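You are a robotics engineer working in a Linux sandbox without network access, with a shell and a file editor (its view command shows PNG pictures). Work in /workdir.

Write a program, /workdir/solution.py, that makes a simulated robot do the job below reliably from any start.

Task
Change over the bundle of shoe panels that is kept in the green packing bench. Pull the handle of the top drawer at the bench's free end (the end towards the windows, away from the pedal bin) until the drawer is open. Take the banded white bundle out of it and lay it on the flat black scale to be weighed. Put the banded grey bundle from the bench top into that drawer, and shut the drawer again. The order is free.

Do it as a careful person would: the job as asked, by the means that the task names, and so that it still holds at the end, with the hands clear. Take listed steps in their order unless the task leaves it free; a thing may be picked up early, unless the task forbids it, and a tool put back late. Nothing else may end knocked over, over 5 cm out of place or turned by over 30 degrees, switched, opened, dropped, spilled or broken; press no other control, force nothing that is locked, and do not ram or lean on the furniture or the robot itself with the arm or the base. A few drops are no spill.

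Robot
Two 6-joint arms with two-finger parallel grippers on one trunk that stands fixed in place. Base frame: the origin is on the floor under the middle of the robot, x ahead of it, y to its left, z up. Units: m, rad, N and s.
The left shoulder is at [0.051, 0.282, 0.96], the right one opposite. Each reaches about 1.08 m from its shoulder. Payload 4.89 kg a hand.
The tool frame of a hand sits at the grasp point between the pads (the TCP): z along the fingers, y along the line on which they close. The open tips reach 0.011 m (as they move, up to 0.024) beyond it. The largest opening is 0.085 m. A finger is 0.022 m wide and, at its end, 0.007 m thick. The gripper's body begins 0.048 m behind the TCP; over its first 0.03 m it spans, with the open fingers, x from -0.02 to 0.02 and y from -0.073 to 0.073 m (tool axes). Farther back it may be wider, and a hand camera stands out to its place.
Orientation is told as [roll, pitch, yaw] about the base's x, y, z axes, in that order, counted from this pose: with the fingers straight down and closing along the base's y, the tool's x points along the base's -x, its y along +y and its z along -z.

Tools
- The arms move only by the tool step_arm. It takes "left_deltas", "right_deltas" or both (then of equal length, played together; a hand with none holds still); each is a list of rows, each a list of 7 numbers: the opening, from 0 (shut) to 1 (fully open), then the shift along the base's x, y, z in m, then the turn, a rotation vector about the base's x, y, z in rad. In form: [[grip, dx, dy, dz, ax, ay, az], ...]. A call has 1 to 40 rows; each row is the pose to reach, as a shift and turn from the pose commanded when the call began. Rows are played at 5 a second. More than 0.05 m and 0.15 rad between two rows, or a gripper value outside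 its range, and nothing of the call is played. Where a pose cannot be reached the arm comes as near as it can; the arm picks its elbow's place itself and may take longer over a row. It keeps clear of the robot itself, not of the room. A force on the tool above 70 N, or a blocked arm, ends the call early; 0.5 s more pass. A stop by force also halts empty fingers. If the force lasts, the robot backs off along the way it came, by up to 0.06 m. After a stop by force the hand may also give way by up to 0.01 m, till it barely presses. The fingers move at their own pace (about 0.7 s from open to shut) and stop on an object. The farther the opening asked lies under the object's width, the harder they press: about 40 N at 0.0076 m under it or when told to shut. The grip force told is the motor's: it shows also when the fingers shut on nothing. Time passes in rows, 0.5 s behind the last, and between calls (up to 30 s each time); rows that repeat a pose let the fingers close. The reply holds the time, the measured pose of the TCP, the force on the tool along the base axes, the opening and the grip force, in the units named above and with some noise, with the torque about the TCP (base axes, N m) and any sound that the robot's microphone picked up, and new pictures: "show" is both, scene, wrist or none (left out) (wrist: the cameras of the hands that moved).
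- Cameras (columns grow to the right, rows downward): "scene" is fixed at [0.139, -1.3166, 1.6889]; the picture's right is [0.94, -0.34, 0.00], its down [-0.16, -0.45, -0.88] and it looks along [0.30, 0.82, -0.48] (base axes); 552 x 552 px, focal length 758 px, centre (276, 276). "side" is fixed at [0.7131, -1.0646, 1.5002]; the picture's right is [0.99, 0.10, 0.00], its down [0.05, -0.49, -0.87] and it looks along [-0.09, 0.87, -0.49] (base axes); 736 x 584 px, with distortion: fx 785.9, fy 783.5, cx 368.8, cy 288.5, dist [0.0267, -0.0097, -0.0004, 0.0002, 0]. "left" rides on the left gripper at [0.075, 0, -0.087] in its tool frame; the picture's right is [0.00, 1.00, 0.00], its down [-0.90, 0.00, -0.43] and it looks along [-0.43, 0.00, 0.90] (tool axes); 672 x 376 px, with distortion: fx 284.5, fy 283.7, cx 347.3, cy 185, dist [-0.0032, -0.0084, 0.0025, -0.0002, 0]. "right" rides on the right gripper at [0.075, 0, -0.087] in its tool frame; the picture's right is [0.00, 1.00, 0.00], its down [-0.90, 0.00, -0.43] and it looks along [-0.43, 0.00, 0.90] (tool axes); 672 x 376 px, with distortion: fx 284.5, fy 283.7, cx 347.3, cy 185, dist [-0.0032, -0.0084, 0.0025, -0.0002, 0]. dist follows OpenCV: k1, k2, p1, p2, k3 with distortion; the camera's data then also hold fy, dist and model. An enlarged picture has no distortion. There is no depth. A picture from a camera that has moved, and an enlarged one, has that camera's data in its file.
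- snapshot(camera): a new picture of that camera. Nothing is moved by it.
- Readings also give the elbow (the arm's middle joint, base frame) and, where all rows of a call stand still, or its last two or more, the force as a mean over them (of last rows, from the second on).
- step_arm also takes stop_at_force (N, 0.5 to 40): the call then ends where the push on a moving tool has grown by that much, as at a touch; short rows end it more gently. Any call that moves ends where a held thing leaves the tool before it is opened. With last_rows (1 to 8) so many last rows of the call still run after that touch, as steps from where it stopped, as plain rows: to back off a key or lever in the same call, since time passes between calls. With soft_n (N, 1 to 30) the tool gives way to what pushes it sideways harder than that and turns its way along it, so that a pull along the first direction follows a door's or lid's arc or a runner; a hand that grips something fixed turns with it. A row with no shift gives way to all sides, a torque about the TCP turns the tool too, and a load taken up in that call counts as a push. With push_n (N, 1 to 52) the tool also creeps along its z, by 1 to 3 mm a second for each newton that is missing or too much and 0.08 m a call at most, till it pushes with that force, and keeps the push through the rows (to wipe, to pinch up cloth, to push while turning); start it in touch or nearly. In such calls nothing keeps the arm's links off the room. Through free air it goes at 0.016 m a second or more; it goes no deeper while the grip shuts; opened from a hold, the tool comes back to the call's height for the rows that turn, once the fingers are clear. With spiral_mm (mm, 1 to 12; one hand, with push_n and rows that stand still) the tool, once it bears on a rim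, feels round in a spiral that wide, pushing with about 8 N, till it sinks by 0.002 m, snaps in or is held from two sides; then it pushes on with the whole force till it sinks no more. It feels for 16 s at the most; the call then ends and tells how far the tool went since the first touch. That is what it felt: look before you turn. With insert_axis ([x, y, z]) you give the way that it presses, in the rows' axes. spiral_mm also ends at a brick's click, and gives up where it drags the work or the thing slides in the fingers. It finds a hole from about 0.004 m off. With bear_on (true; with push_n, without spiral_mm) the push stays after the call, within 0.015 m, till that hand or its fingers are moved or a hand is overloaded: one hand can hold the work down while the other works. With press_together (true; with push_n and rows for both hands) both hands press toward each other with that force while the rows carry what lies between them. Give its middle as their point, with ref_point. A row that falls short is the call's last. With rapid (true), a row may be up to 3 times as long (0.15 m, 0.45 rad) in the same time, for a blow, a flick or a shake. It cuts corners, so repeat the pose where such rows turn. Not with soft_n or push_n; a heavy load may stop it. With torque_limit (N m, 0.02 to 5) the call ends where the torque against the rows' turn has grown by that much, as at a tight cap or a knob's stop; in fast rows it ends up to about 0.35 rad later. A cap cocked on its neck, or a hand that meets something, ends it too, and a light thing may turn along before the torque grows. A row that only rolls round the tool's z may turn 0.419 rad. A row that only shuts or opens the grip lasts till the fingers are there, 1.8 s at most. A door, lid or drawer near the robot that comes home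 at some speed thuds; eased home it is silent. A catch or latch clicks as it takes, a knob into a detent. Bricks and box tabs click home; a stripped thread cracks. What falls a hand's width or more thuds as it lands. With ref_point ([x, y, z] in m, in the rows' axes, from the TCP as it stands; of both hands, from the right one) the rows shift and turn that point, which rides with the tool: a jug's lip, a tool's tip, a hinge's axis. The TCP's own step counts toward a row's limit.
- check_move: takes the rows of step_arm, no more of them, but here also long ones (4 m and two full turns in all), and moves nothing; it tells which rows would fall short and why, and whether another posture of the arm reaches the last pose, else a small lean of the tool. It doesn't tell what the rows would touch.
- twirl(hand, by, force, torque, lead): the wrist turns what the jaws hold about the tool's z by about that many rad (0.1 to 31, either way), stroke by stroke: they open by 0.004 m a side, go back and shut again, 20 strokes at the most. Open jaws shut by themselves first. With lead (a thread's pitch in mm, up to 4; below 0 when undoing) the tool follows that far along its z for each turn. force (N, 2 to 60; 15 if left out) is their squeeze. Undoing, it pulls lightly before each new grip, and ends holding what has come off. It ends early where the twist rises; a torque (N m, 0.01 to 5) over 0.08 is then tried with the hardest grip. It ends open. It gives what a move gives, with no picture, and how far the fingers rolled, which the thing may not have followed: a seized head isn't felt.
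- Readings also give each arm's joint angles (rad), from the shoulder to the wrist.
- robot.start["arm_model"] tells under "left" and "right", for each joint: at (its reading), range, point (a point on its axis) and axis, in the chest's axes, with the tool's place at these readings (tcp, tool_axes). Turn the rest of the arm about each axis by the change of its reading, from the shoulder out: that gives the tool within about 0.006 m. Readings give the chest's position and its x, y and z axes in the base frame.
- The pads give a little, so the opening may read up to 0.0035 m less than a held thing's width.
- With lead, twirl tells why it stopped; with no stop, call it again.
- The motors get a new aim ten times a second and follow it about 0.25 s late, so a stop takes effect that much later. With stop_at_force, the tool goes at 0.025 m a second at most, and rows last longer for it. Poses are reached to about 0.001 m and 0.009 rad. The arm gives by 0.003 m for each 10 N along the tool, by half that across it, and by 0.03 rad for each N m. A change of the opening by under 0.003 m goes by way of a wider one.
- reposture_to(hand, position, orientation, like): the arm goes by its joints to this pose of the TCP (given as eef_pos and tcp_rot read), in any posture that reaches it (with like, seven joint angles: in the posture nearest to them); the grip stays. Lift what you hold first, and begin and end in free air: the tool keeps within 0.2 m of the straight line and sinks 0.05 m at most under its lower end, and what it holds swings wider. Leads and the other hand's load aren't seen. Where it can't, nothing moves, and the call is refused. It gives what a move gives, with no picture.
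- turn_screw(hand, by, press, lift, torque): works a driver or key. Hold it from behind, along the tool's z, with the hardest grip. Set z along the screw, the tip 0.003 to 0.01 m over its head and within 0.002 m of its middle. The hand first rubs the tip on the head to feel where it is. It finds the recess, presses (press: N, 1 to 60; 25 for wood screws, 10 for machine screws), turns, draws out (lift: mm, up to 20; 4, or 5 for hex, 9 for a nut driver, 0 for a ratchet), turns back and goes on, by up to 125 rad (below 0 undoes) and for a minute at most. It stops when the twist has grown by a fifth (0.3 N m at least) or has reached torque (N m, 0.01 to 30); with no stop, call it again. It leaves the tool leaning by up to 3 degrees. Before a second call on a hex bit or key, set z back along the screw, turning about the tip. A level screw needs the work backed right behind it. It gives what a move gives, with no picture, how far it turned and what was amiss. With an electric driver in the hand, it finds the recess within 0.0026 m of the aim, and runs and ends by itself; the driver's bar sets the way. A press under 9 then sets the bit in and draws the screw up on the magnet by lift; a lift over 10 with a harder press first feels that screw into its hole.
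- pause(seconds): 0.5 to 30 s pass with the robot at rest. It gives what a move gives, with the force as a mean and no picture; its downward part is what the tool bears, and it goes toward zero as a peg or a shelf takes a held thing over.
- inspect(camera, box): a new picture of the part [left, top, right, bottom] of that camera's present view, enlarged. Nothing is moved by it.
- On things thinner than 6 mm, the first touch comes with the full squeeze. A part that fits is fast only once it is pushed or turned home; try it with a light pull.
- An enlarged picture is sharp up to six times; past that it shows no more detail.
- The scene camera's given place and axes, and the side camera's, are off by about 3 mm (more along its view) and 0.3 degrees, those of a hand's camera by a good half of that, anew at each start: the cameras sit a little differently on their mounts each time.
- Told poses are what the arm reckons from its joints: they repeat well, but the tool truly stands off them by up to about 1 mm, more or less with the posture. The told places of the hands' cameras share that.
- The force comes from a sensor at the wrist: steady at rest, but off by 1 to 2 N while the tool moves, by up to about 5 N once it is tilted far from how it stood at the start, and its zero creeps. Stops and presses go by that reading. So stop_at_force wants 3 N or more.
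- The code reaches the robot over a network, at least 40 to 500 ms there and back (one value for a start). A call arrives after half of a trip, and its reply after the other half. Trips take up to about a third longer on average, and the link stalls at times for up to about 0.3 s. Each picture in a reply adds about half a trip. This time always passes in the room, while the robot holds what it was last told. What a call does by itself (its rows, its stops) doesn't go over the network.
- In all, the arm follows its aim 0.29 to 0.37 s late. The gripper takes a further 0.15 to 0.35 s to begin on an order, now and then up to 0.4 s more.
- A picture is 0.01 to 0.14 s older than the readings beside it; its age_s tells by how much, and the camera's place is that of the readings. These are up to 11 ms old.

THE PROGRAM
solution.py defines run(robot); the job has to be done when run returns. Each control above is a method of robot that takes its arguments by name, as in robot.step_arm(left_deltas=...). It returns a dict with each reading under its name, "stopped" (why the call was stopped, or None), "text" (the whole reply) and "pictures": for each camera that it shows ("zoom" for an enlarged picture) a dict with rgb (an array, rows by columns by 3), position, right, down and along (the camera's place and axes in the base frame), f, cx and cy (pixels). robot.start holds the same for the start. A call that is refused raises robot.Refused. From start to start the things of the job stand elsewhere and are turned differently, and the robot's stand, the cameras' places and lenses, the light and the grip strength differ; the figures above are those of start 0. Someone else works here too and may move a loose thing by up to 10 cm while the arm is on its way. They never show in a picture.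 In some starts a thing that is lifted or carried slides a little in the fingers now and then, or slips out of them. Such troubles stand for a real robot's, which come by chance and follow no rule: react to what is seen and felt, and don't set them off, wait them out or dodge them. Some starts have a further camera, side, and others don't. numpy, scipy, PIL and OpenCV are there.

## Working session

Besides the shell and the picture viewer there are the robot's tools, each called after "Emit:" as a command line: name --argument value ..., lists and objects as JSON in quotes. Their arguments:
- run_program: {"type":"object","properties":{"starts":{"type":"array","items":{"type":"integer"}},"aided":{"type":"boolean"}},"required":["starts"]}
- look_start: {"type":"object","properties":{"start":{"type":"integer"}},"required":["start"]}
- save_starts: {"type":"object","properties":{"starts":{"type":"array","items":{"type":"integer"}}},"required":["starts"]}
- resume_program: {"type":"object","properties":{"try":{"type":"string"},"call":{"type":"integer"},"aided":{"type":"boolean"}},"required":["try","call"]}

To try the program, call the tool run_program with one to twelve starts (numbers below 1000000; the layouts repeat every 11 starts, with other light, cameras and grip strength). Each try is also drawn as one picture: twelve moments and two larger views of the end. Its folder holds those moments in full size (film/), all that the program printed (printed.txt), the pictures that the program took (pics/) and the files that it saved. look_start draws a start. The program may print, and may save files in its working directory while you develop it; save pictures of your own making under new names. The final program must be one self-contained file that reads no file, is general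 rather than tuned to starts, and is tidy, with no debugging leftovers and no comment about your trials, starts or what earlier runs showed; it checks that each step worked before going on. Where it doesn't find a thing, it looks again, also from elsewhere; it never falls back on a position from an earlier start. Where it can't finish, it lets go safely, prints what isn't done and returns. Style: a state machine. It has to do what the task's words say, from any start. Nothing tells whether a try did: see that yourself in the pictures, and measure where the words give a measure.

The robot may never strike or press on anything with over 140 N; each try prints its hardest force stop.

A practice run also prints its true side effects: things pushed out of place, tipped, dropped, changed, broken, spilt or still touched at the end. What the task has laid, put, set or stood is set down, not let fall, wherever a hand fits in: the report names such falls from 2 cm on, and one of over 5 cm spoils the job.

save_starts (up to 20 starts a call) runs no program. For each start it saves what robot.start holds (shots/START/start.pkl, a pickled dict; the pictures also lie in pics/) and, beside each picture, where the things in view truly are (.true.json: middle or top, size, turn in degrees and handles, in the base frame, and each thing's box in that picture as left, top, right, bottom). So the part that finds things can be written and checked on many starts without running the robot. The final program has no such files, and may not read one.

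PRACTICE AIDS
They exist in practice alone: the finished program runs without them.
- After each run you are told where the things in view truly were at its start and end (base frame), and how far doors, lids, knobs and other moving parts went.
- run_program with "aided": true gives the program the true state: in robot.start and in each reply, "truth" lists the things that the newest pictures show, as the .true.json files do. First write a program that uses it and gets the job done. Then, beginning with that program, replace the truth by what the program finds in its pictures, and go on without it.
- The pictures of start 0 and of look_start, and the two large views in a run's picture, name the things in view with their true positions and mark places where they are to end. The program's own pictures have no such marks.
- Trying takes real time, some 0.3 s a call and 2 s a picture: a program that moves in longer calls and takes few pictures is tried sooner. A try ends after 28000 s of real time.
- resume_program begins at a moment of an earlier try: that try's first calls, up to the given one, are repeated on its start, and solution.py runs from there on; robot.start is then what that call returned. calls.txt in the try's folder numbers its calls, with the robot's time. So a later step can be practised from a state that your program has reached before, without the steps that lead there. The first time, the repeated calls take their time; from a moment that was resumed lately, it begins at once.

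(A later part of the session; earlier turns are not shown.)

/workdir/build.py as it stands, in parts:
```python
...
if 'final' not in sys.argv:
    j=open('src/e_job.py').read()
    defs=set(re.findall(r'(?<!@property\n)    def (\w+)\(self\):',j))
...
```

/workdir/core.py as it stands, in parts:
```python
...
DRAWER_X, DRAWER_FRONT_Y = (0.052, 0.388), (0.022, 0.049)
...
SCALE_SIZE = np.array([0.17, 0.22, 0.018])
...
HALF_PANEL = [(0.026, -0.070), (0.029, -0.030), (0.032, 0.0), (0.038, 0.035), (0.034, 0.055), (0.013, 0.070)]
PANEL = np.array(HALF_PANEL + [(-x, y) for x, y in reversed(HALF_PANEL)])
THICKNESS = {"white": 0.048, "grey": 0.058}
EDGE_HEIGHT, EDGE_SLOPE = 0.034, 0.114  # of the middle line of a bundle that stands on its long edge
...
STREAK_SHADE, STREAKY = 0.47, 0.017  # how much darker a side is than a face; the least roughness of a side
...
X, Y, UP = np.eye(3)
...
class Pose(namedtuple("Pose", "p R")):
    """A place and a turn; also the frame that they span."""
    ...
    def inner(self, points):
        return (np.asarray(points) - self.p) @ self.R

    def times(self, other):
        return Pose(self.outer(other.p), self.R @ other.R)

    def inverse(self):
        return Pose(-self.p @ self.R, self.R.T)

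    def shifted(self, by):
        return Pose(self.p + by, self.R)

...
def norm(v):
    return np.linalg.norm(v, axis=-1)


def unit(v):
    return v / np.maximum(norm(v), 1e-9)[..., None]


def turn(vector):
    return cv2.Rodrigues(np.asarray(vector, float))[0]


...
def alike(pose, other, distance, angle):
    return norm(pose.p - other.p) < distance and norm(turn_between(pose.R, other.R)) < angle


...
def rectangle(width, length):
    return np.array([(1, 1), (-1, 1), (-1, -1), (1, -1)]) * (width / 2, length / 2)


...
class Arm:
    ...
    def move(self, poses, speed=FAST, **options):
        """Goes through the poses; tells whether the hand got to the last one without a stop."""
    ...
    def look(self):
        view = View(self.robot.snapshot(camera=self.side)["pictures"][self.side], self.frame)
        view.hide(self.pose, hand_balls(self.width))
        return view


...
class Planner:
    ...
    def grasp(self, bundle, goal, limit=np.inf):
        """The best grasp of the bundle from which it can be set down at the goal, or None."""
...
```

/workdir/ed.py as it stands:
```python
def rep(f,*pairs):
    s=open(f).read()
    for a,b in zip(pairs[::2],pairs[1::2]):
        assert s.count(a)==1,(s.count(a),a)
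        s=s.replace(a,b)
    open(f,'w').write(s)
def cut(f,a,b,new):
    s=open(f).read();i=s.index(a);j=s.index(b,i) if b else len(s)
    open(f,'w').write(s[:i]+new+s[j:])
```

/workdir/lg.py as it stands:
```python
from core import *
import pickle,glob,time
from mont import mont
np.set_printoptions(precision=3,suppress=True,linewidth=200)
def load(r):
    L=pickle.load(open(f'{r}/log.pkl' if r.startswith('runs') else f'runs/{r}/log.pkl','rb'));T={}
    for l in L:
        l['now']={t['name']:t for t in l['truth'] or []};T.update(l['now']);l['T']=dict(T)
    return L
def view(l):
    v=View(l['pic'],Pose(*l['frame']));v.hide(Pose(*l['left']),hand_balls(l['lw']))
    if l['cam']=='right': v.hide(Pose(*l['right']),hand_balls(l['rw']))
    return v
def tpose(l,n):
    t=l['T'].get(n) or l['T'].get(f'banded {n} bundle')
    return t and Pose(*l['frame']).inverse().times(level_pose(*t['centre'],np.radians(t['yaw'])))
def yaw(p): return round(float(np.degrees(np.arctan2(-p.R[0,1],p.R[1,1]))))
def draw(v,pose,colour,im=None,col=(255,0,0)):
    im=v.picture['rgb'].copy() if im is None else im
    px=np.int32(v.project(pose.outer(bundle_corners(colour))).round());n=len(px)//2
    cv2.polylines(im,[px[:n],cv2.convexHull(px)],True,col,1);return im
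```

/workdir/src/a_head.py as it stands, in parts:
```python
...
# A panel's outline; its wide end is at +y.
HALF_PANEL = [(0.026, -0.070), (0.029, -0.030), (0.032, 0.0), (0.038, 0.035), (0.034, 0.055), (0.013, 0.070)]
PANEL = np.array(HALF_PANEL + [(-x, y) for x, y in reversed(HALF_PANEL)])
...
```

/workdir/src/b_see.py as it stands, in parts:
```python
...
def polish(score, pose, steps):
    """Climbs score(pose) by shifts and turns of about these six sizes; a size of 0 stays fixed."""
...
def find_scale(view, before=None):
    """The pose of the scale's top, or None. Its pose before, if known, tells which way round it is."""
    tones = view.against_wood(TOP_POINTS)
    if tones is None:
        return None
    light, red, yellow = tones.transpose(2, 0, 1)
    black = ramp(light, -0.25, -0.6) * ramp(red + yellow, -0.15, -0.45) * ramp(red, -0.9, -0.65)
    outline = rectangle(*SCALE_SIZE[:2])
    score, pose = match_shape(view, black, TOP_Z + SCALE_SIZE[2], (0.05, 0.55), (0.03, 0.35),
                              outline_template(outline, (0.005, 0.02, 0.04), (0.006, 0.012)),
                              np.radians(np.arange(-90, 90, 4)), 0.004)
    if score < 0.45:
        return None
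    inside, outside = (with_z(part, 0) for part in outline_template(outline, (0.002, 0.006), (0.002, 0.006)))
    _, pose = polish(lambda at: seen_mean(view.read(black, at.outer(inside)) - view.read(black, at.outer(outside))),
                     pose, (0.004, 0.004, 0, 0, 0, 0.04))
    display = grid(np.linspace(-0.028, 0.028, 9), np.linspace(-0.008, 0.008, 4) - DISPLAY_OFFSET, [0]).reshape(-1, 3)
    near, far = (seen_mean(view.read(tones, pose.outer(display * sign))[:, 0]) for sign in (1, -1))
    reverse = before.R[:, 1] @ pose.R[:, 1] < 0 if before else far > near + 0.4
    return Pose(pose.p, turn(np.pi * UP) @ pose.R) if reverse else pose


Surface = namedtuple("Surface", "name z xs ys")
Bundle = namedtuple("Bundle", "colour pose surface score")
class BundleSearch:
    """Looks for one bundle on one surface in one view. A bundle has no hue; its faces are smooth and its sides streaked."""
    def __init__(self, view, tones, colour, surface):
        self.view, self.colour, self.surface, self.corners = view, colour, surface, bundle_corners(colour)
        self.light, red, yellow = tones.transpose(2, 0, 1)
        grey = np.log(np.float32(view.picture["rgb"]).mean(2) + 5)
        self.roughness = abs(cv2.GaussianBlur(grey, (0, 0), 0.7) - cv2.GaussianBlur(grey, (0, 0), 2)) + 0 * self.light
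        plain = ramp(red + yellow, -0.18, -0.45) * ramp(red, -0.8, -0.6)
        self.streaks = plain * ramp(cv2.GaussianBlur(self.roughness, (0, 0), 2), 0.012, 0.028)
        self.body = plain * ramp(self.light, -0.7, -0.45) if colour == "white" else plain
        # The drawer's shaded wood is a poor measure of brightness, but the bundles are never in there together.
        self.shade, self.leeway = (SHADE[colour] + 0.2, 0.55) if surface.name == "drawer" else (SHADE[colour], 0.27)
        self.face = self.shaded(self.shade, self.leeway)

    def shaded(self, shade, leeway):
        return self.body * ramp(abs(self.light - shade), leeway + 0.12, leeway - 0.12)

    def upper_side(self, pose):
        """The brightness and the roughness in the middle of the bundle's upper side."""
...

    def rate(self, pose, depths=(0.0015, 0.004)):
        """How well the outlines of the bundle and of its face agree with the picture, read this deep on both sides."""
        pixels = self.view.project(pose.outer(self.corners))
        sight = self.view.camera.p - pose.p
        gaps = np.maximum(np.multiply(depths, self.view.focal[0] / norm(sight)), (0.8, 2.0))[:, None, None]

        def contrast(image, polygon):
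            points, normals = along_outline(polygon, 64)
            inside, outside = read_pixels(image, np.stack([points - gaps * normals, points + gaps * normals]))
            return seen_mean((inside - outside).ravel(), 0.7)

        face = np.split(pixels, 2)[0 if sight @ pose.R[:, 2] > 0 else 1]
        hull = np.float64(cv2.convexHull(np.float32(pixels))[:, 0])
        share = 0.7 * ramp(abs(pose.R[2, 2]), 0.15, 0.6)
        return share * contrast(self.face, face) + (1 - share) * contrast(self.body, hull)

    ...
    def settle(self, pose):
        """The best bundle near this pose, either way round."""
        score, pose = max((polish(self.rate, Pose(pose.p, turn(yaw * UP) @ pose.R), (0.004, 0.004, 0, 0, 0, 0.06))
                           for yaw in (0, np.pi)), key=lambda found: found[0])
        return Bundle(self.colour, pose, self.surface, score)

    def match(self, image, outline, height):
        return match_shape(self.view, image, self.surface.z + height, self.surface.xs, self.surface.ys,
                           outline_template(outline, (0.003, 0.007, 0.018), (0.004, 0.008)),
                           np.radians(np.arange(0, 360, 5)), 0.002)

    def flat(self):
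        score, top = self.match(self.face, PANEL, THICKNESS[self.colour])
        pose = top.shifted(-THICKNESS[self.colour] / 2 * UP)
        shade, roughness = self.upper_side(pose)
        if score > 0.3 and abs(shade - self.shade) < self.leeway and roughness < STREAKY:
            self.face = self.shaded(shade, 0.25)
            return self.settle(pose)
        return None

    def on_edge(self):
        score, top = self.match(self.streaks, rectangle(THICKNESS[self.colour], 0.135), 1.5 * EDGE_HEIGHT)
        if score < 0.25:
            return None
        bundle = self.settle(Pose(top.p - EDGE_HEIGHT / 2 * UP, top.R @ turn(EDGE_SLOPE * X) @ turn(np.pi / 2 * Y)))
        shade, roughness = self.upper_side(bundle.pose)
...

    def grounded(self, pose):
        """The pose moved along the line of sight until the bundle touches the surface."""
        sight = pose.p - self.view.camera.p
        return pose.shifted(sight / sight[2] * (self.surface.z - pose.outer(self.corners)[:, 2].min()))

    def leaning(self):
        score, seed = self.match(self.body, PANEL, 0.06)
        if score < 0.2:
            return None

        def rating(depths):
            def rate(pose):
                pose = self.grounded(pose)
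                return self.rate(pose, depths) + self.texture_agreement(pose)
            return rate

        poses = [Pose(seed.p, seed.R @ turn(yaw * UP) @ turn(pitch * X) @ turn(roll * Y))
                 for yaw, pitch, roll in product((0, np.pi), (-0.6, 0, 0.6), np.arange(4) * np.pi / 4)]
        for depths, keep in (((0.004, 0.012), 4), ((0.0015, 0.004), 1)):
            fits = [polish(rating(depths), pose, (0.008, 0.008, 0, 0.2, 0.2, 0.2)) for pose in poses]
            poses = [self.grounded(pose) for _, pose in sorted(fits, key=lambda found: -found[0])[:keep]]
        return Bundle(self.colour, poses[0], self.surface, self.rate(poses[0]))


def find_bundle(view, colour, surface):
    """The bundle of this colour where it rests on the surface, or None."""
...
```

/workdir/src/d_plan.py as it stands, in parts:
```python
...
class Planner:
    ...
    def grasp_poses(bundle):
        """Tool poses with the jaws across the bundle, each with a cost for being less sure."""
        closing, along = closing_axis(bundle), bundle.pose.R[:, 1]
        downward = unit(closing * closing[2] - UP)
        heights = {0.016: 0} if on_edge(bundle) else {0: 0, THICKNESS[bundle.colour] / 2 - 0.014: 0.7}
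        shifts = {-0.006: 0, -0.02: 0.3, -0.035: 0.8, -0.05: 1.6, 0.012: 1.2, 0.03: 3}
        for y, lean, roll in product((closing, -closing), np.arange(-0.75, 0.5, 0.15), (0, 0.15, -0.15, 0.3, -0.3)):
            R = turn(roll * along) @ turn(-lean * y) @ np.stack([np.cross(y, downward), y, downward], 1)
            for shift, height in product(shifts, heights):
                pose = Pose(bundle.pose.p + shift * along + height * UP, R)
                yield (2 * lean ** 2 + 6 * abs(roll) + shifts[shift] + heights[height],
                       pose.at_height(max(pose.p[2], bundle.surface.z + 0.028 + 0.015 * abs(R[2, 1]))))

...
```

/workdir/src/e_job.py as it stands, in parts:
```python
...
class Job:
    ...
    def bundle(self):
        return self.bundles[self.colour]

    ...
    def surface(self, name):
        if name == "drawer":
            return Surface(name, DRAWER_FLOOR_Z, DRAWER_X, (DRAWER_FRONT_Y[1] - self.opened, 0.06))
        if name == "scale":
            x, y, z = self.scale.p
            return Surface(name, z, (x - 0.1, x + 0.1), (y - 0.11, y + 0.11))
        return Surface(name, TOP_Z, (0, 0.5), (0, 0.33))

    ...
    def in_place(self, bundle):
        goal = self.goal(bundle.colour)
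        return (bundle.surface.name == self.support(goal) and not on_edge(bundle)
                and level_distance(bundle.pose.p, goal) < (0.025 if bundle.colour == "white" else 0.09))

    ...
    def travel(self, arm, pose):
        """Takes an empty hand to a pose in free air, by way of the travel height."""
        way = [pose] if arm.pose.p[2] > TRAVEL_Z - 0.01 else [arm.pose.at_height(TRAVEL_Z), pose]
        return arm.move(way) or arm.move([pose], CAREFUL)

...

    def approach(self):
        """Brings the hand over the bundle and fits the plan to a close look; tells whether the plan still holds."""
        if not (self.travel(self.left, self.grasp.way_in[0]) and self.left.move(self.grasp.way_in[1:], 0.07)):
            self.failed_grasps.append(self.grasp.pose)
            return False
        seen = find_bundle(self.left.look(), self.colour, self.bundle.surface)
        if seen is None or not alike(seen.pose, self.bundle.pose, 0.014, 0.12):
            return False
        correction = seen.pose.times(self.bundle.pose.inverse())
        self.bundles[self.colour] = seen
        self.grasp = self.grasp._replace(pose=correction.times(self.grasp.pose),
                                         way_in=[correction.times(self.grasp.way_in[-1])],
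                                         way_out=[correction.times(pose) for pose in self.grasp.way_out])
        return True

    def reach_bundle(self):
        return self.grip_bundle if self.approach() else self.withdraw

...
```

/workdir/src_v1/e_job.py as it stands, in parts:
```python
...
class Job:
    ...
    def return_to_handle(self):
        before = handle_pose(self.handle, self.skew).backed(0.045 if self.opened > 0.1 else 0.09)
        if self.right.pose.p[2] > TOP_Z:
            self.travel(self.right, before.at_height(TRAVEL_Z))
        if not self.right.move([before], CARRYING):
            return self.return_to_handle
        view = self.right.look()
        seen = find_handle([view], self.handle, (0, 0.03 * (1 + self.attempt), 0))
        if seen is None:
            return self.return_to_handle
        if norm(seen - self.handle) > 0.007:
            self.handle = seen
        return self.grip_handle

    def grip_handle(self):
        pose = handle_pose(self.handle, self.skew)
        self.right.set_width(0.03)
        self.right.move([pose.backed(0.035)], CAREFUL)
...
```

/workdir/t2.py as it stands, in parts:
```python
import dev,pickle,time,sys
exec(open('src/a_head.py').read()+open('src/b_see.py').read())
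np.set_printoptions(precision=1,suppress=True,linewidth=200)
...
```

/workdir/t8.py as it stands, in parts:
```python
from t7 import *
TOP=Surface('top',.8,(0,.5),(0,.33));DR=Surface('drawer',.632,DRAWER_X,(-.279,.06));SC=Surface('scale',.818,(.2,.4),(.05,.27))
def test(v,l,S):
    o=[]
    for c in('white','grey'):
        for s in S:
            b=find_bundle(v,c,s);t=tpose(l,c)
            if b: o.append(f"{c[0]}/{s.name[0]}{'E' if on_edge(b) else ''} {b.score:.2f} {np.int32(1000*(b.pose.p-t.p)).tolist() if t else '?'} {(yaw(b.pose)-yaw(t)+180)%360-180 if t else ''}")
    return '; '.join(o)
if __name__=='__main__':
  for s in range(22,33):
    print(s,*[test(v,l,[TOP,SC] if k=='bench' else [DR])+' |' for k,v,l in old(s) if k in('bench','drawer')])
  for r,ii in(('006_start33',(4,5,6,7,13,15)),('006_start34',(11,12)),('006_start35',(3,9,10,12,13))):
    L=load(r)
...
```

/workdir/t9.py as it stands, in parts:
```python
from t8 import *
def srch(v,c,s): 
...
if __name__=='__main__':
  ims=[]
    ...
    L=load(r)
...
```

View /workdir/v/a.png

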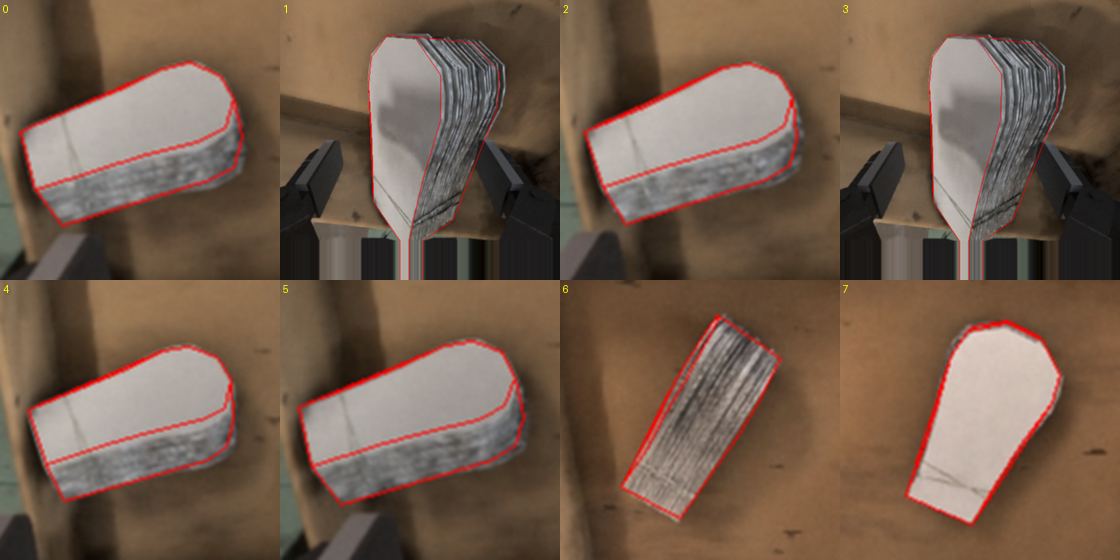

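```bash
cd /workdir; python3 - <<'E'
from ed import *
cut('src/b_see.py','    def flat(self):','    def grounded','''    def flat(self):
        score, top = self.match(self.face, PANEL, THICKNESS[self.colour])
        pose = top.shifted(-THICKNESS[self.colour] / 2 * UP)
        if score < 0.3 or not self.plausible(pose):
            return None
        self.face = self.shaded(self.upper_side(pose)[0], 0.25)
        return self.settle(pose)

    def on_edge(self):
        score, top = self.match(self.streaks, rectangle(THICKNESS[self.colour], 0.135), 1.5 * EDGE_HEIGHT)
        pose = Pose(top.p - EDGE_HEIGHT / 2 * UP, top.R @ turn(EDGE_SLOPE * X) @ turn(np.pi / 2 * Y))
        return self.settle(pose) if score > 0.25 else None

''')
rep('src/b_see.py','''        score, pose = max((polish(self.rate, Pose(pose.p, turn(yaw * UP) @ pose.R), (0.004, 0.004, 0, 0, 0, 0.06))
                           for yaw in (0, np.pi)), key=lambda found: found[0])
        return Bundle(self.colour, pose, self.surface, score)
''','''        return max((polish(self.rate, Pose(pose.p, turn(yaw * UP) @ pose.R), (0.004, 0.004, 0, 0, 0, 0.06))
                    for yaw in (0, np.pi)), key=lambda found: found[0])[1]
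''','The best bundle near this pose, either way round.','The best pose near this one, either way round.',
'''        return Bundle(self.colour, poses[0], self.surface, self.rate(poses[0]))
''','''        return poses[0]

    def best(self):
        """Tries the stances in the order of their likelihood; a later one has to fit clearly better."""
        best = Bundle(self.colour, None, self.surface, 0.28)
        for stance in (self.flat, self.on_edge, self.leaning):
            pose = stance()
            if pose and self.plausible(pose) and self.rate(pose) > best.score + 0.08:
                best = best._replace(pose=pose, score=self.rate(pose))
            if best.score > 0.52:
                break
        return best if best.pose else None
''','''        score, seed = self.match(self.body, PANEL, 0.06)
''','''        score, seed = self.match(self.shaded(self.shade - STREAK_SHADE * self.streaks, self.leeway), PANEL, 0.06)
''','''    def rate(self, pose, depths''','''    def plausible(self, pose):
        shade, roughness = self.upper_side(pose)
        side_up = np.argmax(abs(pose.R[2])) != 2
        return abs(shade + side_up * STREAK_SHADE - self.shade) < self.leeway and (roughness > STREAKY) == side_up

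    def rate(self, pose, depths''')
cut('src/b_see.py','''    if tones is None:
        return None
    search = BundleSearch''',None,'''    return None if tones is None else BundleSearch(view, tones, colour, surface).best()
''')
rep('src/d_plan.py','''        downward = unit(closing * closing[2] - UP)
''','''        downward = np.cross(closing, along) * -np.sign(np.cross(closing, along)[2])
''','shift * along + height * UP, R)','shift * along - height * downward, R)','2 * lean ** 2 + 6 * abs(roll)','2.3 * R[2, 0] ** 2 + 6 * abs(roll)')
rep('src/e_job.py','''        if seen is None or not alike(seen.pose, self.bundle.pose, 0.014, 0.12):
            return False
        correction = seen.pose.times(self.bundle.pose.inverse())
        self.bundles[self.colour] = seen
''','''        if seen is None:
            return False
        if seen.pose.R[:, 2] @ self.bundle.pose.R[:, 2] < 0:  # its two faces look the same
            seen = seen._replace(pose=Pose(seen.pose.p, seen.pose.R @ turn(np.pi * Y)))
        if not alike(seen.pose, self.bundle.pose, 0.014 + 0.002 * self.attempt, 0.12 + 0.04 * self.attempt):
            return False
        correction = seen.pose.times(self.bundle.pose.inverse())
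        self.bundles[self.colour] = seen
''')
E
python3 build.py
cat > t10.py <<'E'
# regression of the bundle finder on all logged left pictures
from lg import *
import sys
from multiprocessing import Pool
TOP=Surface('top',.8,(0,.5),(0,.33));DR=Surface('drawer',.632,DRAWER_X,(-.279,.06))
def one(r):
    L=load(r);out=[]
    for i,l in enumerate(L):
        if l['cam']!='left' or l['state'] not in('find_bundle','reach_bundle','check_scale','drag_bundle') or i>30: continue
        v=view(l);sc=tpose(l,'kitchen scale');x,y,_=sc.p;SC=Surface('scale',.818,(x-.1,x+.1),(y-.11,y+.11))
        sup=lambda p:'drawer' if p[2]<.8 else 'scale' if np.all(abs(sc.inner(p)[:2])<SCALE_SIZE[:2]/2) else 'top'
        close=l['state'] in('reach_bundle','drag_bundle');z=l['left'][0][2];top=z>(.83 if close else 1.08)
        for c in (('white','grey') if top and not close else l['todo'][:1]):
            t=tpose(l,c);now=l['now'].get(f'banded {c} bundle');there=bool(now) and (t.p[2]>.8)==top
            S=[DR] if not top else [SC,TOP] if not close else [SC if sup(t.p)=='scale' else TOP]
            b=max(filter(None,[find_bundle(v,c,s) for s in S]),default=None,key=lambda b:b.score+.3*(sup(b.pose.p)==b.surface.name))
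            tag=f"{r[5:8]}_{r[14:]}:{i} {l['state'][:5]} {c}"
            if b is None:
                if there: out.append((99,0,tag+' missed'))
            elif not there: out.append((99,b.score,tag+f' FALSE {b.pose.p} {b.score:.2f} {b.pose.R[2,2]:.2f}'))
            else:
                tl=np.degrees(np.arccos(min(1,abs(b.pose.R[2,2]))));tt=min(now['tilt'],180-now['tilt']);e=1000*norm(b.pose.p-t.p)
                dy=abs((yaw(b.pose)-yaw(t)+180)%360-180) if now['tilt']<10 else 0
                out.append((max(e,abs(tl-tt)*2,dy*2),b.score,tag+f" e{np.int32(1000*b.pose.inner(t.p)).tolist()} tilt {tl:.0f}/{tt} dy{dy} s{b.score:.2f}"))
    return out
if __name__=='__main__':
    with Pool() as P: R=sum(P.map(one,sorted(r for a in sys.argv[1:] for r in glob.glob(f'runs/{a}*'))),[])
    print(len(R),'err pct',np.percentile([r[0] for r in R],[50,90,99]),'score pct',np.percentile([r[1] for r in R],[1,5,50]));print('\n'.join(r[2] for r in R if r[0]>10.5))
E
time python3 t10.py 007 008
```

```text
204 err pct [ 4.     7.603 46.228] score pct [0.39  0.455 0.72 ]
007_107:11 reach grey e[-1, -3, -6] tilt 9/0 dy2 s0.80
008_114:12 drag_ grey missed
008_114:14 drag_ grey missed
008_118:5 reach white e[1, -3, 0] tilt 65/59 dy0 s0.41
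008_118:7 reach white e[0, -2, -1] tilt 69/59 dy0 s0.42
008_118:9 reach white e[1, -2, -2] tilt 67/59 dy0 s0.40
008_118:11 reach white e[0, -2, -1] tilt 77/59 dy0 s0.45
008_118:13 reach white e[4, -2, -6] tilt 81/59 dy0 s0.47
008_118:15 reach white e[0, -1, -2] tilt 71/59 dy0 s0.40
008_118:19 reach white e[0, -2, -1] tilt 69/59 dy0 s0.42
008_118:21 reach white e[0, -2, -2] tilt 81/59 dy0 s0.47
008_118:23 reach white e[0, -2, -2] tilt 82/59 dy0 s0.51
008_118:25 reach white e[1, -2, -2] tilt 67/59 dy0 s0.39
real	1m37.483s
user	3m3.691s
sys	0m1.509s
```

```bash
cd /workdir; cat > t11.py <<'E'
from t9 import *
for c in('white','grey'):
    D=[]
    for r in sorted(glob.glob('runs/00[78]*')):
        for l in load(r):
            n=l['now'].get(f'banded {c} bundle')
            if l['cam']=='left' and l['state'] in('reach_bundle','find_bundle') and l['todo'][0]==c and n and n['tilt']==0:
                t=tpose(l,c);S=srch(view(l),c,DR if t.p[2]<.8 else TOP);sh=S.upper_side(t)[0]
                if np.isfinite(sh): S.face=S.shaded(sh,.25);D.append((S,t))
    def corners(a):
        H=np.array(HALF_PANEL)+a[:12].reshape(6,2)*.001;P=np.vstack([H,H[::-1]*[-1,1]]);h=THICKNESS[c]/2
        return np.vstack([np.c_[P,h+.001*(a[12]+a[13]*P[:,1]/.07)],np.c_[P,-h+.001*(a[14]+a[15]*P[:,1]/.07)]])
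    def f(a):
        C=corners(a);s=0
        for S,t in D: S.corners=C;s+=S.rate(t)
        return -s/len(D)
    r=minimize(f,np.zeros(16),method='Powell',bounds=[(-9,9)]*16,options=dict(xtol=.2,ftol=1e-3));print(c,len(D),f(np.zeros(16)),r.fun,(np.array(HALF_PANEL)*1000+r.x[:12].reshape(6,2)).round(1).tolist(),r.x[12:])
E
time python3 t11.py
```

```text
white 54 -0.5297709784096879 -0.581326472020688 [[25.9, -71.4], [29.2, -27.9], [33.0, -0.6], [40.4, 40.0], [36.1, 58.3], [15.1, 71.5]] [-1.08  0.51  2.35  0.85]
grey 57 -0.5205437207031278 -0.5720470566428757 [[25.1, -70.4], [29.8, -21.3], [32.2, -2.9], [40.4, 39.8], [36.5, 56.3], [14.3, 70.4]] [0.89 0.42 8.92 1.32]
real	0m13.684s
user	0m12.637s
sys	0m0.811s
```

```bash
cd /workdir; python3 - <<'E'
from ed import *
rep('src/a_head.py','[(0.026, -0.070), (0.029, -0.030), (0.032, 0.0), (0.038, 0.035), (0.034, 0.055), (0.013, 0.070)]','[(0.0255, -0.0705), (0.029, -0.028), (0.0325, 0.0), (0.0395, 0.039), (0.036, 0.057), (0.0145, 0.071)]')
rep('src/b_see.py','''            pose = stance()
''','''            self.face = self.shaded(self.shade, self.leeway)
            pose = stance()
''','''        self.face = self.shaded(self.shade, self.leeway)

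    def shaded''','''        self.face = None

    def shaded''')
cut('src/e_job.py','    def approach(self):','        seen = find_bundle(self.left.look()','''    def approach(self):
        arrived = self.travel(self.left, self.grasp.way_in[0]) and self.left.move(self.grasp.way_in[1:], 0.07)
        if not arrived:
            self.failed_grasps.append(self.grasp.pose)
        return arrived

    def look_closely(self):
        """Fits the grasp to a look from just over the bundle; tells whether the bundle still lies as planned for."""
''')
rep('src/e_job.py','self.grip_bundle if self.approach() else','self.grip_bundle if self.approach() and self.look_closely() else',
'and not on_edge(bundle)\n','and abs(bundle.pose.R[2, 2]) > 0.96\n')
E
python3 build.py; python3 t10.py 007 008
```

```text
204 err pct [ 3.76   6.    12.806] score pct [0.441 0.664 0.799]
008_114:12 drag_ grey missed
008_114:14 drag_ grey missed
008_118:8 find_ white e[0, 1, 2] tilt 64/59 dy0 s0.69
008_118:12 find_ white e[0, 1, 1] tilt 64/59 dy0 s0.70
008_118:14 find_ white e[-1, 1, -2] tilt 65/59 dy0 s0.68
008_118:16 find_ white e[2, 1, 3] tilt 65/59 dy0 s0.66
008_118:20 find_ white e[2, 0, 3] tilt 65/59 dy0 s0.66
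008_118:24 find_ white e[0, 1, -2] tilt 65/59 dy0 s0.68
```

Emit:
run_program --starts '[120,121,122,123,124,125,126,127,128,129]' --aided true

```text
start 120: the program ran to its end; ended at 226 s after 86 calls; force stops 0; side effects: none; picture: runs/009_start120/film.png
truly, at the start (base frame, m): left top drawer middle [0.902, 0.138, 0.664], slid to 0.0 (shut 0.0, open 0.33); kitchen scale pan top [0.953, 0.076, 0.818], turned -45.0 degrees; banded grey bundle middle [0.771, 0.157, 0.829], turned 106.0 degrees; kitchen scale tare button middle [0.919, -0.036, 0.819], slid to -0.0 (shut 0.0, open 0.002)
truly, at the end (base frame, m): left top drawer middle [0.902, 0.138, 0.664], slid to 0.0 (shut 0.0, open 0.33); banded white bundle middle [0.95, 0.077, 0.842], turned -109.0 degrees; kitchen scale pan top [0.953, 0.076, 0.818], turned -45.0 degrees; banded grey bundle middle [0.91, 0.139, 0.661], turned 90.0 degrees; kitchen scale tare button middle [0.919, -0.036, 0.819], slid to -0.0 (shut 0.0, open 0.002); kitchen scale middle [0.94, 0.063, 0.809], turned -45.0 degrees; open plastic bag middle [1.103, -0.075, 0.824]; left cupboard door middle [0.792, 0.027, 0.341], turned to 0.0 degrees (shut 0.0, open 105.0); rubber band middle [1.124, 0.105, 0.801]
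truly, parts that move: left top drawer slides from 0 (shut) to 330 (open) mm: 0 at the start, 0 to 328.3 on the way, 0 at the end; kitchen scale tare button slides from 0 (shut) to 2 (open) mm: -0 at the start, -0 to -0 on the way, -0 at the end; left cupboard door turns from 0 (shut) to 105 (open) degrees: 0 at the start, 0 to 0 on the way, 0 at the end; middle top drawer slides from 0 (shut) to 330 (open) mm: 0 at the start, 0 to 0 on the way, 0 at the end
82 push_drawer step_arm r t=220.3 p=[0.227, -0.015, 0.702] F=[-1.7, -0.8, -4.3] w=0.0096 thud stopped in row 22 (right hand): the force on the tool changed by as much as
Done: the white bundle is on the scale, the grey one is in the drawer, and the drawer is shut.
45 states {'grip_handle': 3, 'find_bundle': 5, 'reach_bundle': 3, 'grip_bundle': 3, 'lift_bundle': 3, 'carry_bundle': 3}

start 121: the program ran to its end; ended at 189 s after 65 calls; force stops 0; side effects: none; picture: runs/009_start121/film.png
truly, at the start (base frame, m): left top drawer middle [0.866, 0.173, 0.664], slid to 0.0 (shut 0.0, open 0.33); kitchen scale pan top [0.918, 0.112, 0.818], turned -45.0 degrees; banded grey bundle middle [0.721, 0.27, 0.829], turned 116.0 degrees; yellow tray middle [0.962, 0.438, 0.835], turned 45.0 degrees; kitchen scale middle [0.905, 0.099, 0.809], turned -45.0 degrees; kitchen scale tare button middle [0.883, -0.001, 0.819], slid to -0.0 (shut 0.0, open 0.002)
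truly, at the end (base frame, m): left top drawer middle [0.866, 0.173, 0.664], slid to -0.0 (shut 0.0, open 0.33); banded white bundle middle [0.915, 0.111, 0.842], turned 73.0 degrees; kitchen scale pan top [0.918, 0.112, 0.818], turned -45.0 degrees; banded grey bundle middle [0.875, 0.176, 0.661], turned 87.0 degrees; kitchen scale tare button middle [0.883, -0.001, 0.819], slid to -0.0 (shut 0.0, open 0.002); kitchen scale middle [0.905, 0.099, 0.809], turned -45.0 degrees; open plastic bag middle [1.068, -0.04, 0.824]; left cupboard door middle [0.757, 0.063, 0.341], turned to 0.0 degrees (shut 0.0, open 105.0); rubber band middle [1.088, 0.141, 0.801]
truly, parts that move: left top drawer slides from 0 (shut) to 330 (open) mm: 0 at the start, 0 to 328.8 on the way, -0 at the end; kitchen scale tare button slides from 0 (shut) to 2 (open) mm: -0 at the start, -0 to -0 on the way, -0 at the end; left cupboard door turns from 0 (shut) to 105 (open) degrees: 0 at the start, 0 to 0 on the way, 0 at the end; middle top drawer slides from 0 (shut) to 330 (open) mm: 0 at the start, 0 to 0 on the way, 0 at the end
Done: the white bundle is on the scale, the grey one is in the drawer, and the drawer is shut.
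33 states {'grip_handle': 2, 'find_bundle': 4, 'reach_bundle': 2, 'grip_bundle': 2, 'lift_bundle': 2, 'carry_bundle': 2}

start 122: the program ran to its end; ended at 208 s after 64 calls; force stops 0; side effects: none; picture: runs/009_start122/film.png
truly, at the start (base frame, m): left top drawer middle [0.831, 0.208, 0.664], slid to 0.0 (shut 0.0, open 0.33); kitchen scale pan top [0.883, 0.147, 0.818], turned -45.0 degrees; banded grey bundle middle [0.748, 0.323, 0.829], turned -163.0 degrees; yellow tray middle [0.926, 0.474, 0.835], turned 45.0 degrees
truly, at the end (base frame, m): left top drawer middle [0.831, 0.208, 0.664], slid to -0.0 (shut 0.0, open 0.33); banded white bundle middle [0.878, 0.147, 0.842], turned 171.0 degrees; kitchen scale pan top [0.883, 0.147, 0.818], turned -45.0 degrees; banded grey bundle middle [0.836, 0.205, 0.661], turned 167.0 degrees; kitchen scale tare button middle [0.848, 0.034, 0.819], slid to -0.0 (shut 0.0, open 0.002); kitchen scale middle [0.87, 0.134, 0.809], turned -45.0 degrees; open plastic bag middle [1.032, -0.005, 0.824]; left cupboard door middle [0.721, 0.098, 0.341], turned to 0.0 degrees (shut 0.0, open 105.0); rubber band middle [1.053, 0.176, 0.801]
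truly, parts that move: left top drawer slides from 0 (shut) to 330 (open) mm: 0 at the start, 0 to 330 on the way, -0 at the end; kitchen scale tare button slides from 0 (shut) to 2 (open) mm: -0 at the start, -0 to -0 on the way, -0 at the end; left cupboard door turns from 0 (shut) to 105 (open) degrees: 0 at the start, 0 to 0 on the way, 0 at the end; middle top drawer slides from 0 (shut) to 330 (open) mm: 0 at the start, 0 to 0 on the way, 0 at the end
Done: the white bundle is on the scale, the grey one is in the drawer, and the drawer is shut.
33 states {'grip_handle': 2, 'find_bundle': 4, 'reach_bundle': 2, 'grip_bundle': 2, 'lift_bundle': 2, 'carry_bundle': 2}

start 123: the program ran to its end; ended at 157 s after 65 calls; force stops 0; side effects: none; picture: runs/009_start123/film.png
truly, at the start (base frame, m): left top drawer middle [0.866, 0.173, 0.664], slid to 0.0 (shut 0.0, open 0.33); kitchen scale pan top [0.918, 0.112, 0.818], turned -45.0 degrees; banded grey bundle middle [0.759, 0.178, 0.829], turned 123.0 degrees; kitchen scale tare button middle [0.883, -0.001, 0.819], slid to -0.0 (shut 0.0, open 0.002)
truly, at the end (base frame, m): left top drawer middle [0.866, 0.173, 0.664], slid to -0.0 (shut 0.0, open 0.33); banded white bundle middle [0.915, 0.116, 0.842], turned -105.0 degrees; kitchen scale pan top [0.918, 0.112, 0.818], turned -45.0 degrees; banded grey bundle middle [0.872, 0.177, 0.661], turned 108.0 degrees; kitchen scale tare button middle [0.883, -0.001, 0.819], slid to -0.0 (shut 0.0, open 0.002); kitchen scale middle [0.905, 0.099, 0.809], turned -45.0 degrees; open plastic bag middle [1.068, -0.04, 0.824]; left cupboard door middle [0.757, 0.063, 0.341], turned to 0.0 degrees (shut 0.0, open 105.0); rubber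 band middle [1.088, 0.141, 0.801]
truly, parts that move: left top drawer slides from 0 (shut) to 330 (open) mm: 0 at the start, 0 to 328.2 on the way, -0 at the end; kitchen scale tare button slides from 0 (shut) to 2 (open) mm: -0 at the start, -0 to -0 on the way, -0 at the end; left cupboard door turns from 0 (shut) to 105 (open) degrees: 0 at the start, 0 to 0 on the way, 0 at the end; middle top drawer slides from 0 (shut) to 330 (open) mm: 0 at the start, 0 to 0 on the way, 0 at the end
Done: the white bundle is on the scale, the grey one is in the drawer, and the drawer is shut.
33 states {'grip_handle': 2, 'find_bundle': 4, 'reach_bundle': 2, 'grip_bundle': 2, 'lift_bundle': 2, 'carry_bundle': 2}

start 124: the program ran to its end; ended at 189 s after 75 calls; force stops 0; side effects: none; picture: runs/009_start124/film.png
truly, at the start (base frame, m): left top drawer middle [0.866, 0.173, 0.664], slid to 0.0 (shut 0.0, open 0.33); kitchen scale pan top [0.918, 0.112, 0.818], turned -45.0 degrees; banded grey bundle middle [0.691, 0.157, 0.829], turned -110.0 degrees
truly, at the end (base frame, m): left top drawer middle [0.866, 0.173, 0.664], slid to 0.0 (shut 0.0, open 0.33); banded white bundle middle [0.903, 0.108, 0.842], turned -55.0 degrees; kitchen scale pan top [0.918, 0.112, 0.818], turned -45.0 degrees; banded grey bundle middle [0.873, 0.178, 0.661], turned -125.0 degrees; kitchen scale tare button middle [0.883, -0.001, 0.819], slid to -0.0 (shut 0.0, open 0.002); kitchen scale middle [0.905, 0.099, 0.809], turned -45.0 degrees; open plastic bag middle [1.068, -0.04, 0.824]; left cupboard door middle [0.757, 0.063, 0.341], turned to 0.0 degrees (shut 0.0, open 105.0); rubber band middle [1.088, 0.141, 0.801]
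truly, parts that move: left top drawer slides from 0 (shut) to 330 (open) mm: 0 at the start, 0 to 328.1 on the way, 0 at the end; kitchen scale tare button slides from 0 (shut) to 2 (open) mm: -0 at the start, -0 to -0 on the way, -0 at the end; left cupboard door turns from 0 (shut) to 105 (open) degrees: 0 at the start, 0 to 0 on the way, 0 at the end; middle top drawer slides from 0 (shut) to 330 (open) mm: 0 at the start, 0 to 0 on the way, 0 at the end
Done: the white bundle is on the scale, the grey one is in the drawer, and the drawer is shut.
38 states {'grip_handle': 2, 'find_bundle': 5, 'reach_bundle': 3, 'grip_bundle': 2, 'lift_bundle': 2, 'carry_bundle': 2}

start 125: the program ran to its end; ended at 168 s after 63 calls; force stops 0; side effects: none; picture: runs/009_start125/film.png
truly, at the start (base frame, m): left top drawer middle [0.866, 0.173, 0.664], slid to 0.0 (shut 0.0, open 0.33); kitchen scale pan top [0.918, 0.112, 0.818], turned -45.0 degrees; banded grey bundle middle [0.801, 0.275, 0.829], turned -171.0 degrees
truly, at the end (base frame, m): left top drawer middle [0.866, 0.173, 0.664], slid to -0.0 (shut 0.0, open 0.33); banded white bundle middle [0.922, 0.112, 0.842], turned -128.0 degrees; kitchen scale pan top [0.918, 0.112, 0.818], turned -45.0 degrees; banded grey bundle middle [0.876, 0.173, 0.661], turned 159.0 degrees; kitchen scale tare button middle [0.883, -0.001, 0.819], slid to -0.0 (shut 0.0, open 0.002); kitchen scale middle [0.905, 0.099, 0.809], turned -45.0 degrees; open plastic bag middle [1.068, -0.04, 0.824]; left cupboard door middle [0.757, 0.063, 0.341], turned to 0.0 degrees (shut 0.0, open 105.0); rubber band middle [1.088, 0.141, 0.801]
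truly, parts that move: left top drawer slides from 0 (shut) to 330 (open) mm: 0 at the start, 0 to 328.3 on the way, -0 at the end; kitchen scale tare button slides from 0 (shut) to 2 (open) mm: -0 at the start, -0 to -0 on the way, -0 at the end; left cupboard door turns from 0 (shut) to 105 (open) degrees: 0 at the start, 0 to 0 on the way, 0 at the end; middle top drawer slides from 0 (shut) to 330 (open) mm: 0 at the start, 0 to 0 on the way, 0 at the end
Done: the white bundle is on the scale, the grey one is in the drawer, and the drawer is shut.
33 states {'grip_handle': 2, 'find_bundle': 4, 'reach_bundle': 2, 'grip_bundle': 2, 'lift_bundle': 2, 'carry_bundle': 2}

start 126: the program ran to its end; ended at 180 s after 76 calls; force stops 0; side effects: none; picture: runs/009_start126/film.png
truly, at the start (base frame, m): left top drawer middle [0.831, 0.138, 0.664], slid to 0.0 (shut 0.0, open 0.33); kitchen scale pan top [0.882, 0.076, 0.818], turned -45.0 degrees; banded grey bundle middle [0.688, 0.135, 0.829], turned -29.0 degrees; yellow tray middle [0.926, 0.403, 0.835], turned 45.0 degrees; kitchen scale middle [0.87, 0.063, 0.809], turned -45.0 degrees; kitchen scale tare button middle [0.848, -0.036, 0.819], slid to -0.0 (shut 0.0, open 0.002)
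truly, at the end (base frame, m): left top drawer middle [0.831, 0.138, 0.664], slid to -0.0 (shut 0.0, open 0.33); banded white bundle middle [0.879, 0.078, 0.842], turned -177.0 degrees; kitchen scale pan top [0.882, 0.076, 0.818], turned -45.0 degrees; banded grey bundle middle [0.834, 0.14, 0.661], turned -44.0 degrees; kitchen scale tare button middle [0.848, -0.036, 0.819], slid to -0.0 (shut 0.0, open 0.002); kitchen scale middle [0.87, 0.063, 0.809], turned -45.0 degrees; open plastic bag middle [1.032, -0.075, 0.824]; left cupboard door middle [0.721, 0.027, 0.341], turned to 0.0 degrees (shut 0.0, open 105.0); rubber band middle [1.053, 0.105, 0.801]
truly, parts that move: left top drawer slides from 0 (shut) to 330 (open) mm: 0 at the start, 0 to 327.4 on the way, -0 at the end; kitchen scale tare button slides from 0 (shut) to 2 (open) mm: -0 at the start, -0 to -0 on the way, -0 at the end; left cupboard door turns from 0 (shut) to 105 (open) degrees: 0 at the start, 0 to 0 on the way, 0 at the end; middle top drawer slides from 0 (shut) to 330 (open) mm: 0 at the start, 0 to 0 on the way, 0 at the end
Done: the white bundle is on the scale, the grey one is in the drawer, and the drawer is shut.
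36 states {'grip_handle': 3, 'find_bundle': 4, 'reach_bundle': 2, 'grip_bundle': 2, 'lift_bundle': 2, 'carry_bundle': 2}

start 127: the program ran to its end; ended at 181 s after 66 calls; force stops 0; side effects: none; picture: runs/009_start127/film.png
truly, at the start (base frame, m): left top drawer middle [0.796, 0.173, 0.664], slid to 0.0 (shut 0.0, open 0.33); kitchen scale pan top [0.847, 0.112, 0.818], turned -45.0 degrees; banded grey bundle middle [0.613, 0.191, 0.829], turned -83.0 degrees; kitchen scale tare button middle [0.812, -0.001, 0.819], slid to -0.0 (shut 0.0, open 0.002); kitchen scale middle [0.834, 0.099, 0.809], turned -45.0 degrees
truly, at the end (base frame, m): left top drawer middle [0.796, 0.173, 0.664], slid to 0.0 (shut 0.0, open 0.33); banded white bundle middle [0.847, 0.115, 0.842], turned -35.0 degrees; kitchen scale pan top [0.847, 0.112, 0.818], turned -45.0 degrees; banded grey bundle middle [0.799, 0.177, 0.661], turned -113.0 degrees; kitchen scale tare button middle [0.812, -0.001, 0.819], slid to -0.0 (shut 0.0, open 0.002); kitchen scale middle [0.834, 0.099, 0.809], turned -45.0 degrees; open plastic bag middle [0.997, -0.04, 0.824]; left cupboard door middle [0.686, 0.063, 0.341], turned to 0.0 degrees (shut 0.0, open 105.0); rubber band middle [1.018, 0.141, 0.801]
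truly, parts that move: left top drawer slides from 0 (shut) to 330 (open) mm: 0 at the start, 0 to 329.3 on the way, 0 at the end; kitchen scale tare button slides from 0 (shut) to 2 (open) mm: -0 at the start, -0 to -0 on the way, -0 at the end; left cupboard door turns from 0 (shut) to 105 (open) degrees: 0 at the start, 0 to 0 on the way, 0 at the end; middle top drawer slides from 0 (shut) to 330 (open) mm: 0 at the start, 0 to 0 on the way, 0 at the end
Done: the white bundle is on the scale, the grey one is in the drawer, and the drawer is shut.
33 states {'grip_handle': 2, 'find_bundle': 4, 'reach_bundle': 2, 'grip_bundle': 2, 'lift_bundle': 2, 'carry_bundle': 2}

start 128: the program ran to its end; ended at 176 s after 64 calls; force stops 0; side effects: none; picture: runs/009_start128/film.png
truly, at the start (base frame, m): left top drawer middle [0.866, 0.173, 0.664], slid to 0.0 (shut 0.0, open 0.33); kitchen scale pan top [0.918, 0.112, 0.818], turned -45.0 degrees; banded grey bundle middle [0.696, 0.211, 0.829], turned -94.0 degrees; kitchen scale tare button middle [0.883, -0.001, 0.819], slid to -0.0 (shut 0.0, open 0.002)
truly, at the end (base frame, m): left top drawer middle [0.866, 0.173, 0.664], slid to -0.0 (shut 0.0, open 0.33); banded white bundle middle [0.916, 0.111, 0.842], turned 109.0 degrees; kitchen scale pan top [0.918, 0.112, 0.818], turned -45.0 degrees; banded grey bundle middle [0.868, 0.175, 0.661], turned -125.0 degrees; kitchen scale tare button middle [0.883, -0.001, 0.819], slid to -0.0 (shut 0.0, open 0.002); kitchen scale middle [0.905, 0.099, 0.809], turned -45.0 degrees; open plastic bag middle [1.068, -0.04, 0.824]; left cupboard door middle [0.757, 0.063, 0.341], turned to 0.0 degrees (shut 0.0, open 105.0);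 rubber band middle [1.088, 0.141, 0.801]
truly, parts that move: left top drawer slides from 0 (shut) to 330 (open) mm: 0 at the start, 0 to 328.2 on the way, -0 at the end; kitchen scale tare button slides from 0 (shut) to 2 (open) mm: -0 at the start, -0 to -0 on the way, -0 at the end; left cupboard door turns from 0 (shut) to 105 (open) degrees: 0 at the start, 0 to 0 on the way, 0 at the end; middle top drawer slides from 0 (shut) to 330 (open) mm: 0 at the start, 0 to 0 on the way, 0 at the end
Done: the white bundle is on the scale, the grey one is in the drawer, and the drawer is shut.
33 states {'grip_handle': 2, 'find_bundle': 4, 'reach_bundle': 2, 'grip_bundle': 2, 'lift_bundle': 2, 'carry_bundle': 2}

start 129: the program ran to its end; ended at 153 s after 64 calls; force stops 0; side effects: none; picture: runs/009_start129/film.png
truly, at the start (base frame, m): left top drawer middle [0.831, 0.208, 0.664], slid to 0.0 (shut 0.0, open 0.33); kitchen scale pan top [0.883, 0.147, 0.818], turned -45.0 degrees; banded grey bundle middle [0.758, 0.31, 0.829], turned 45.0 degrees; kitchen scale tare button middle [0.848, 0.034, 0.819], slid to -0.0 (shut 0.0, open 0.002); yellow tray middle [0.926, 0.474, 0.835], turned 45.0 degrees
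truly, at the end (base frame, m): left top drawer middle [0.831, 0.208, 0.664], slid to 0.0 (shut 0.0, open 0.33); banded white bundle middle [0.884, 0.144, 0.842], turned 17.0 degrees; kitchen scale pan top [0.883, 0.147, 0.818], turned -45.0 degrees; banded grey bundle middle [0.838, 0.21, 0.661], turned 16.0 degrees; kitchen scale tare button middle [0.848, 0.034, 0.819], slid to -0.0 (shut 0.0, open 0.002); kitchen scale middle [0.87, 0.134, 0.809], turned -45.0 degrees; open plastic bag middle [1.032, -0.005, 0.824]; left cupboard door middle [0.721, 0.098, 0.341], turned to 0.0 degrees (shut 0.0, open 105.0); rubber band middle [1.053, 0.176, 0.801]
truly, parts that move: left top drawer slides from 0 (shut) to 330 (open) mm: 0 at the start, 0 to 328.2 on the way, 0 at the end; kitchen scale tare button slides from 0 (shut) to 2 (open) mm: -0 at the start, -0 to -0 on the way, -0 at the end; left cupboard door turns from 0 (shut) to 105 (open) degrees: 0 at the start, 0 to 0 on the way, 0 at the end; middle top drawer slides from 0 (shut) to 330 (open) mm: 0 at the start, 0 to 0 on the way, 0 at the end
Done: the white bundle is on the scale, the grey one is in the drawer, and the drawer is shut.
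33 states {'grip_handle': 2, 'find_bundle': 4, 'reach_bundle': 2, 'grip_bundle': 2, 'lift_bundle': 2, 'carry_bundle': 2}
```

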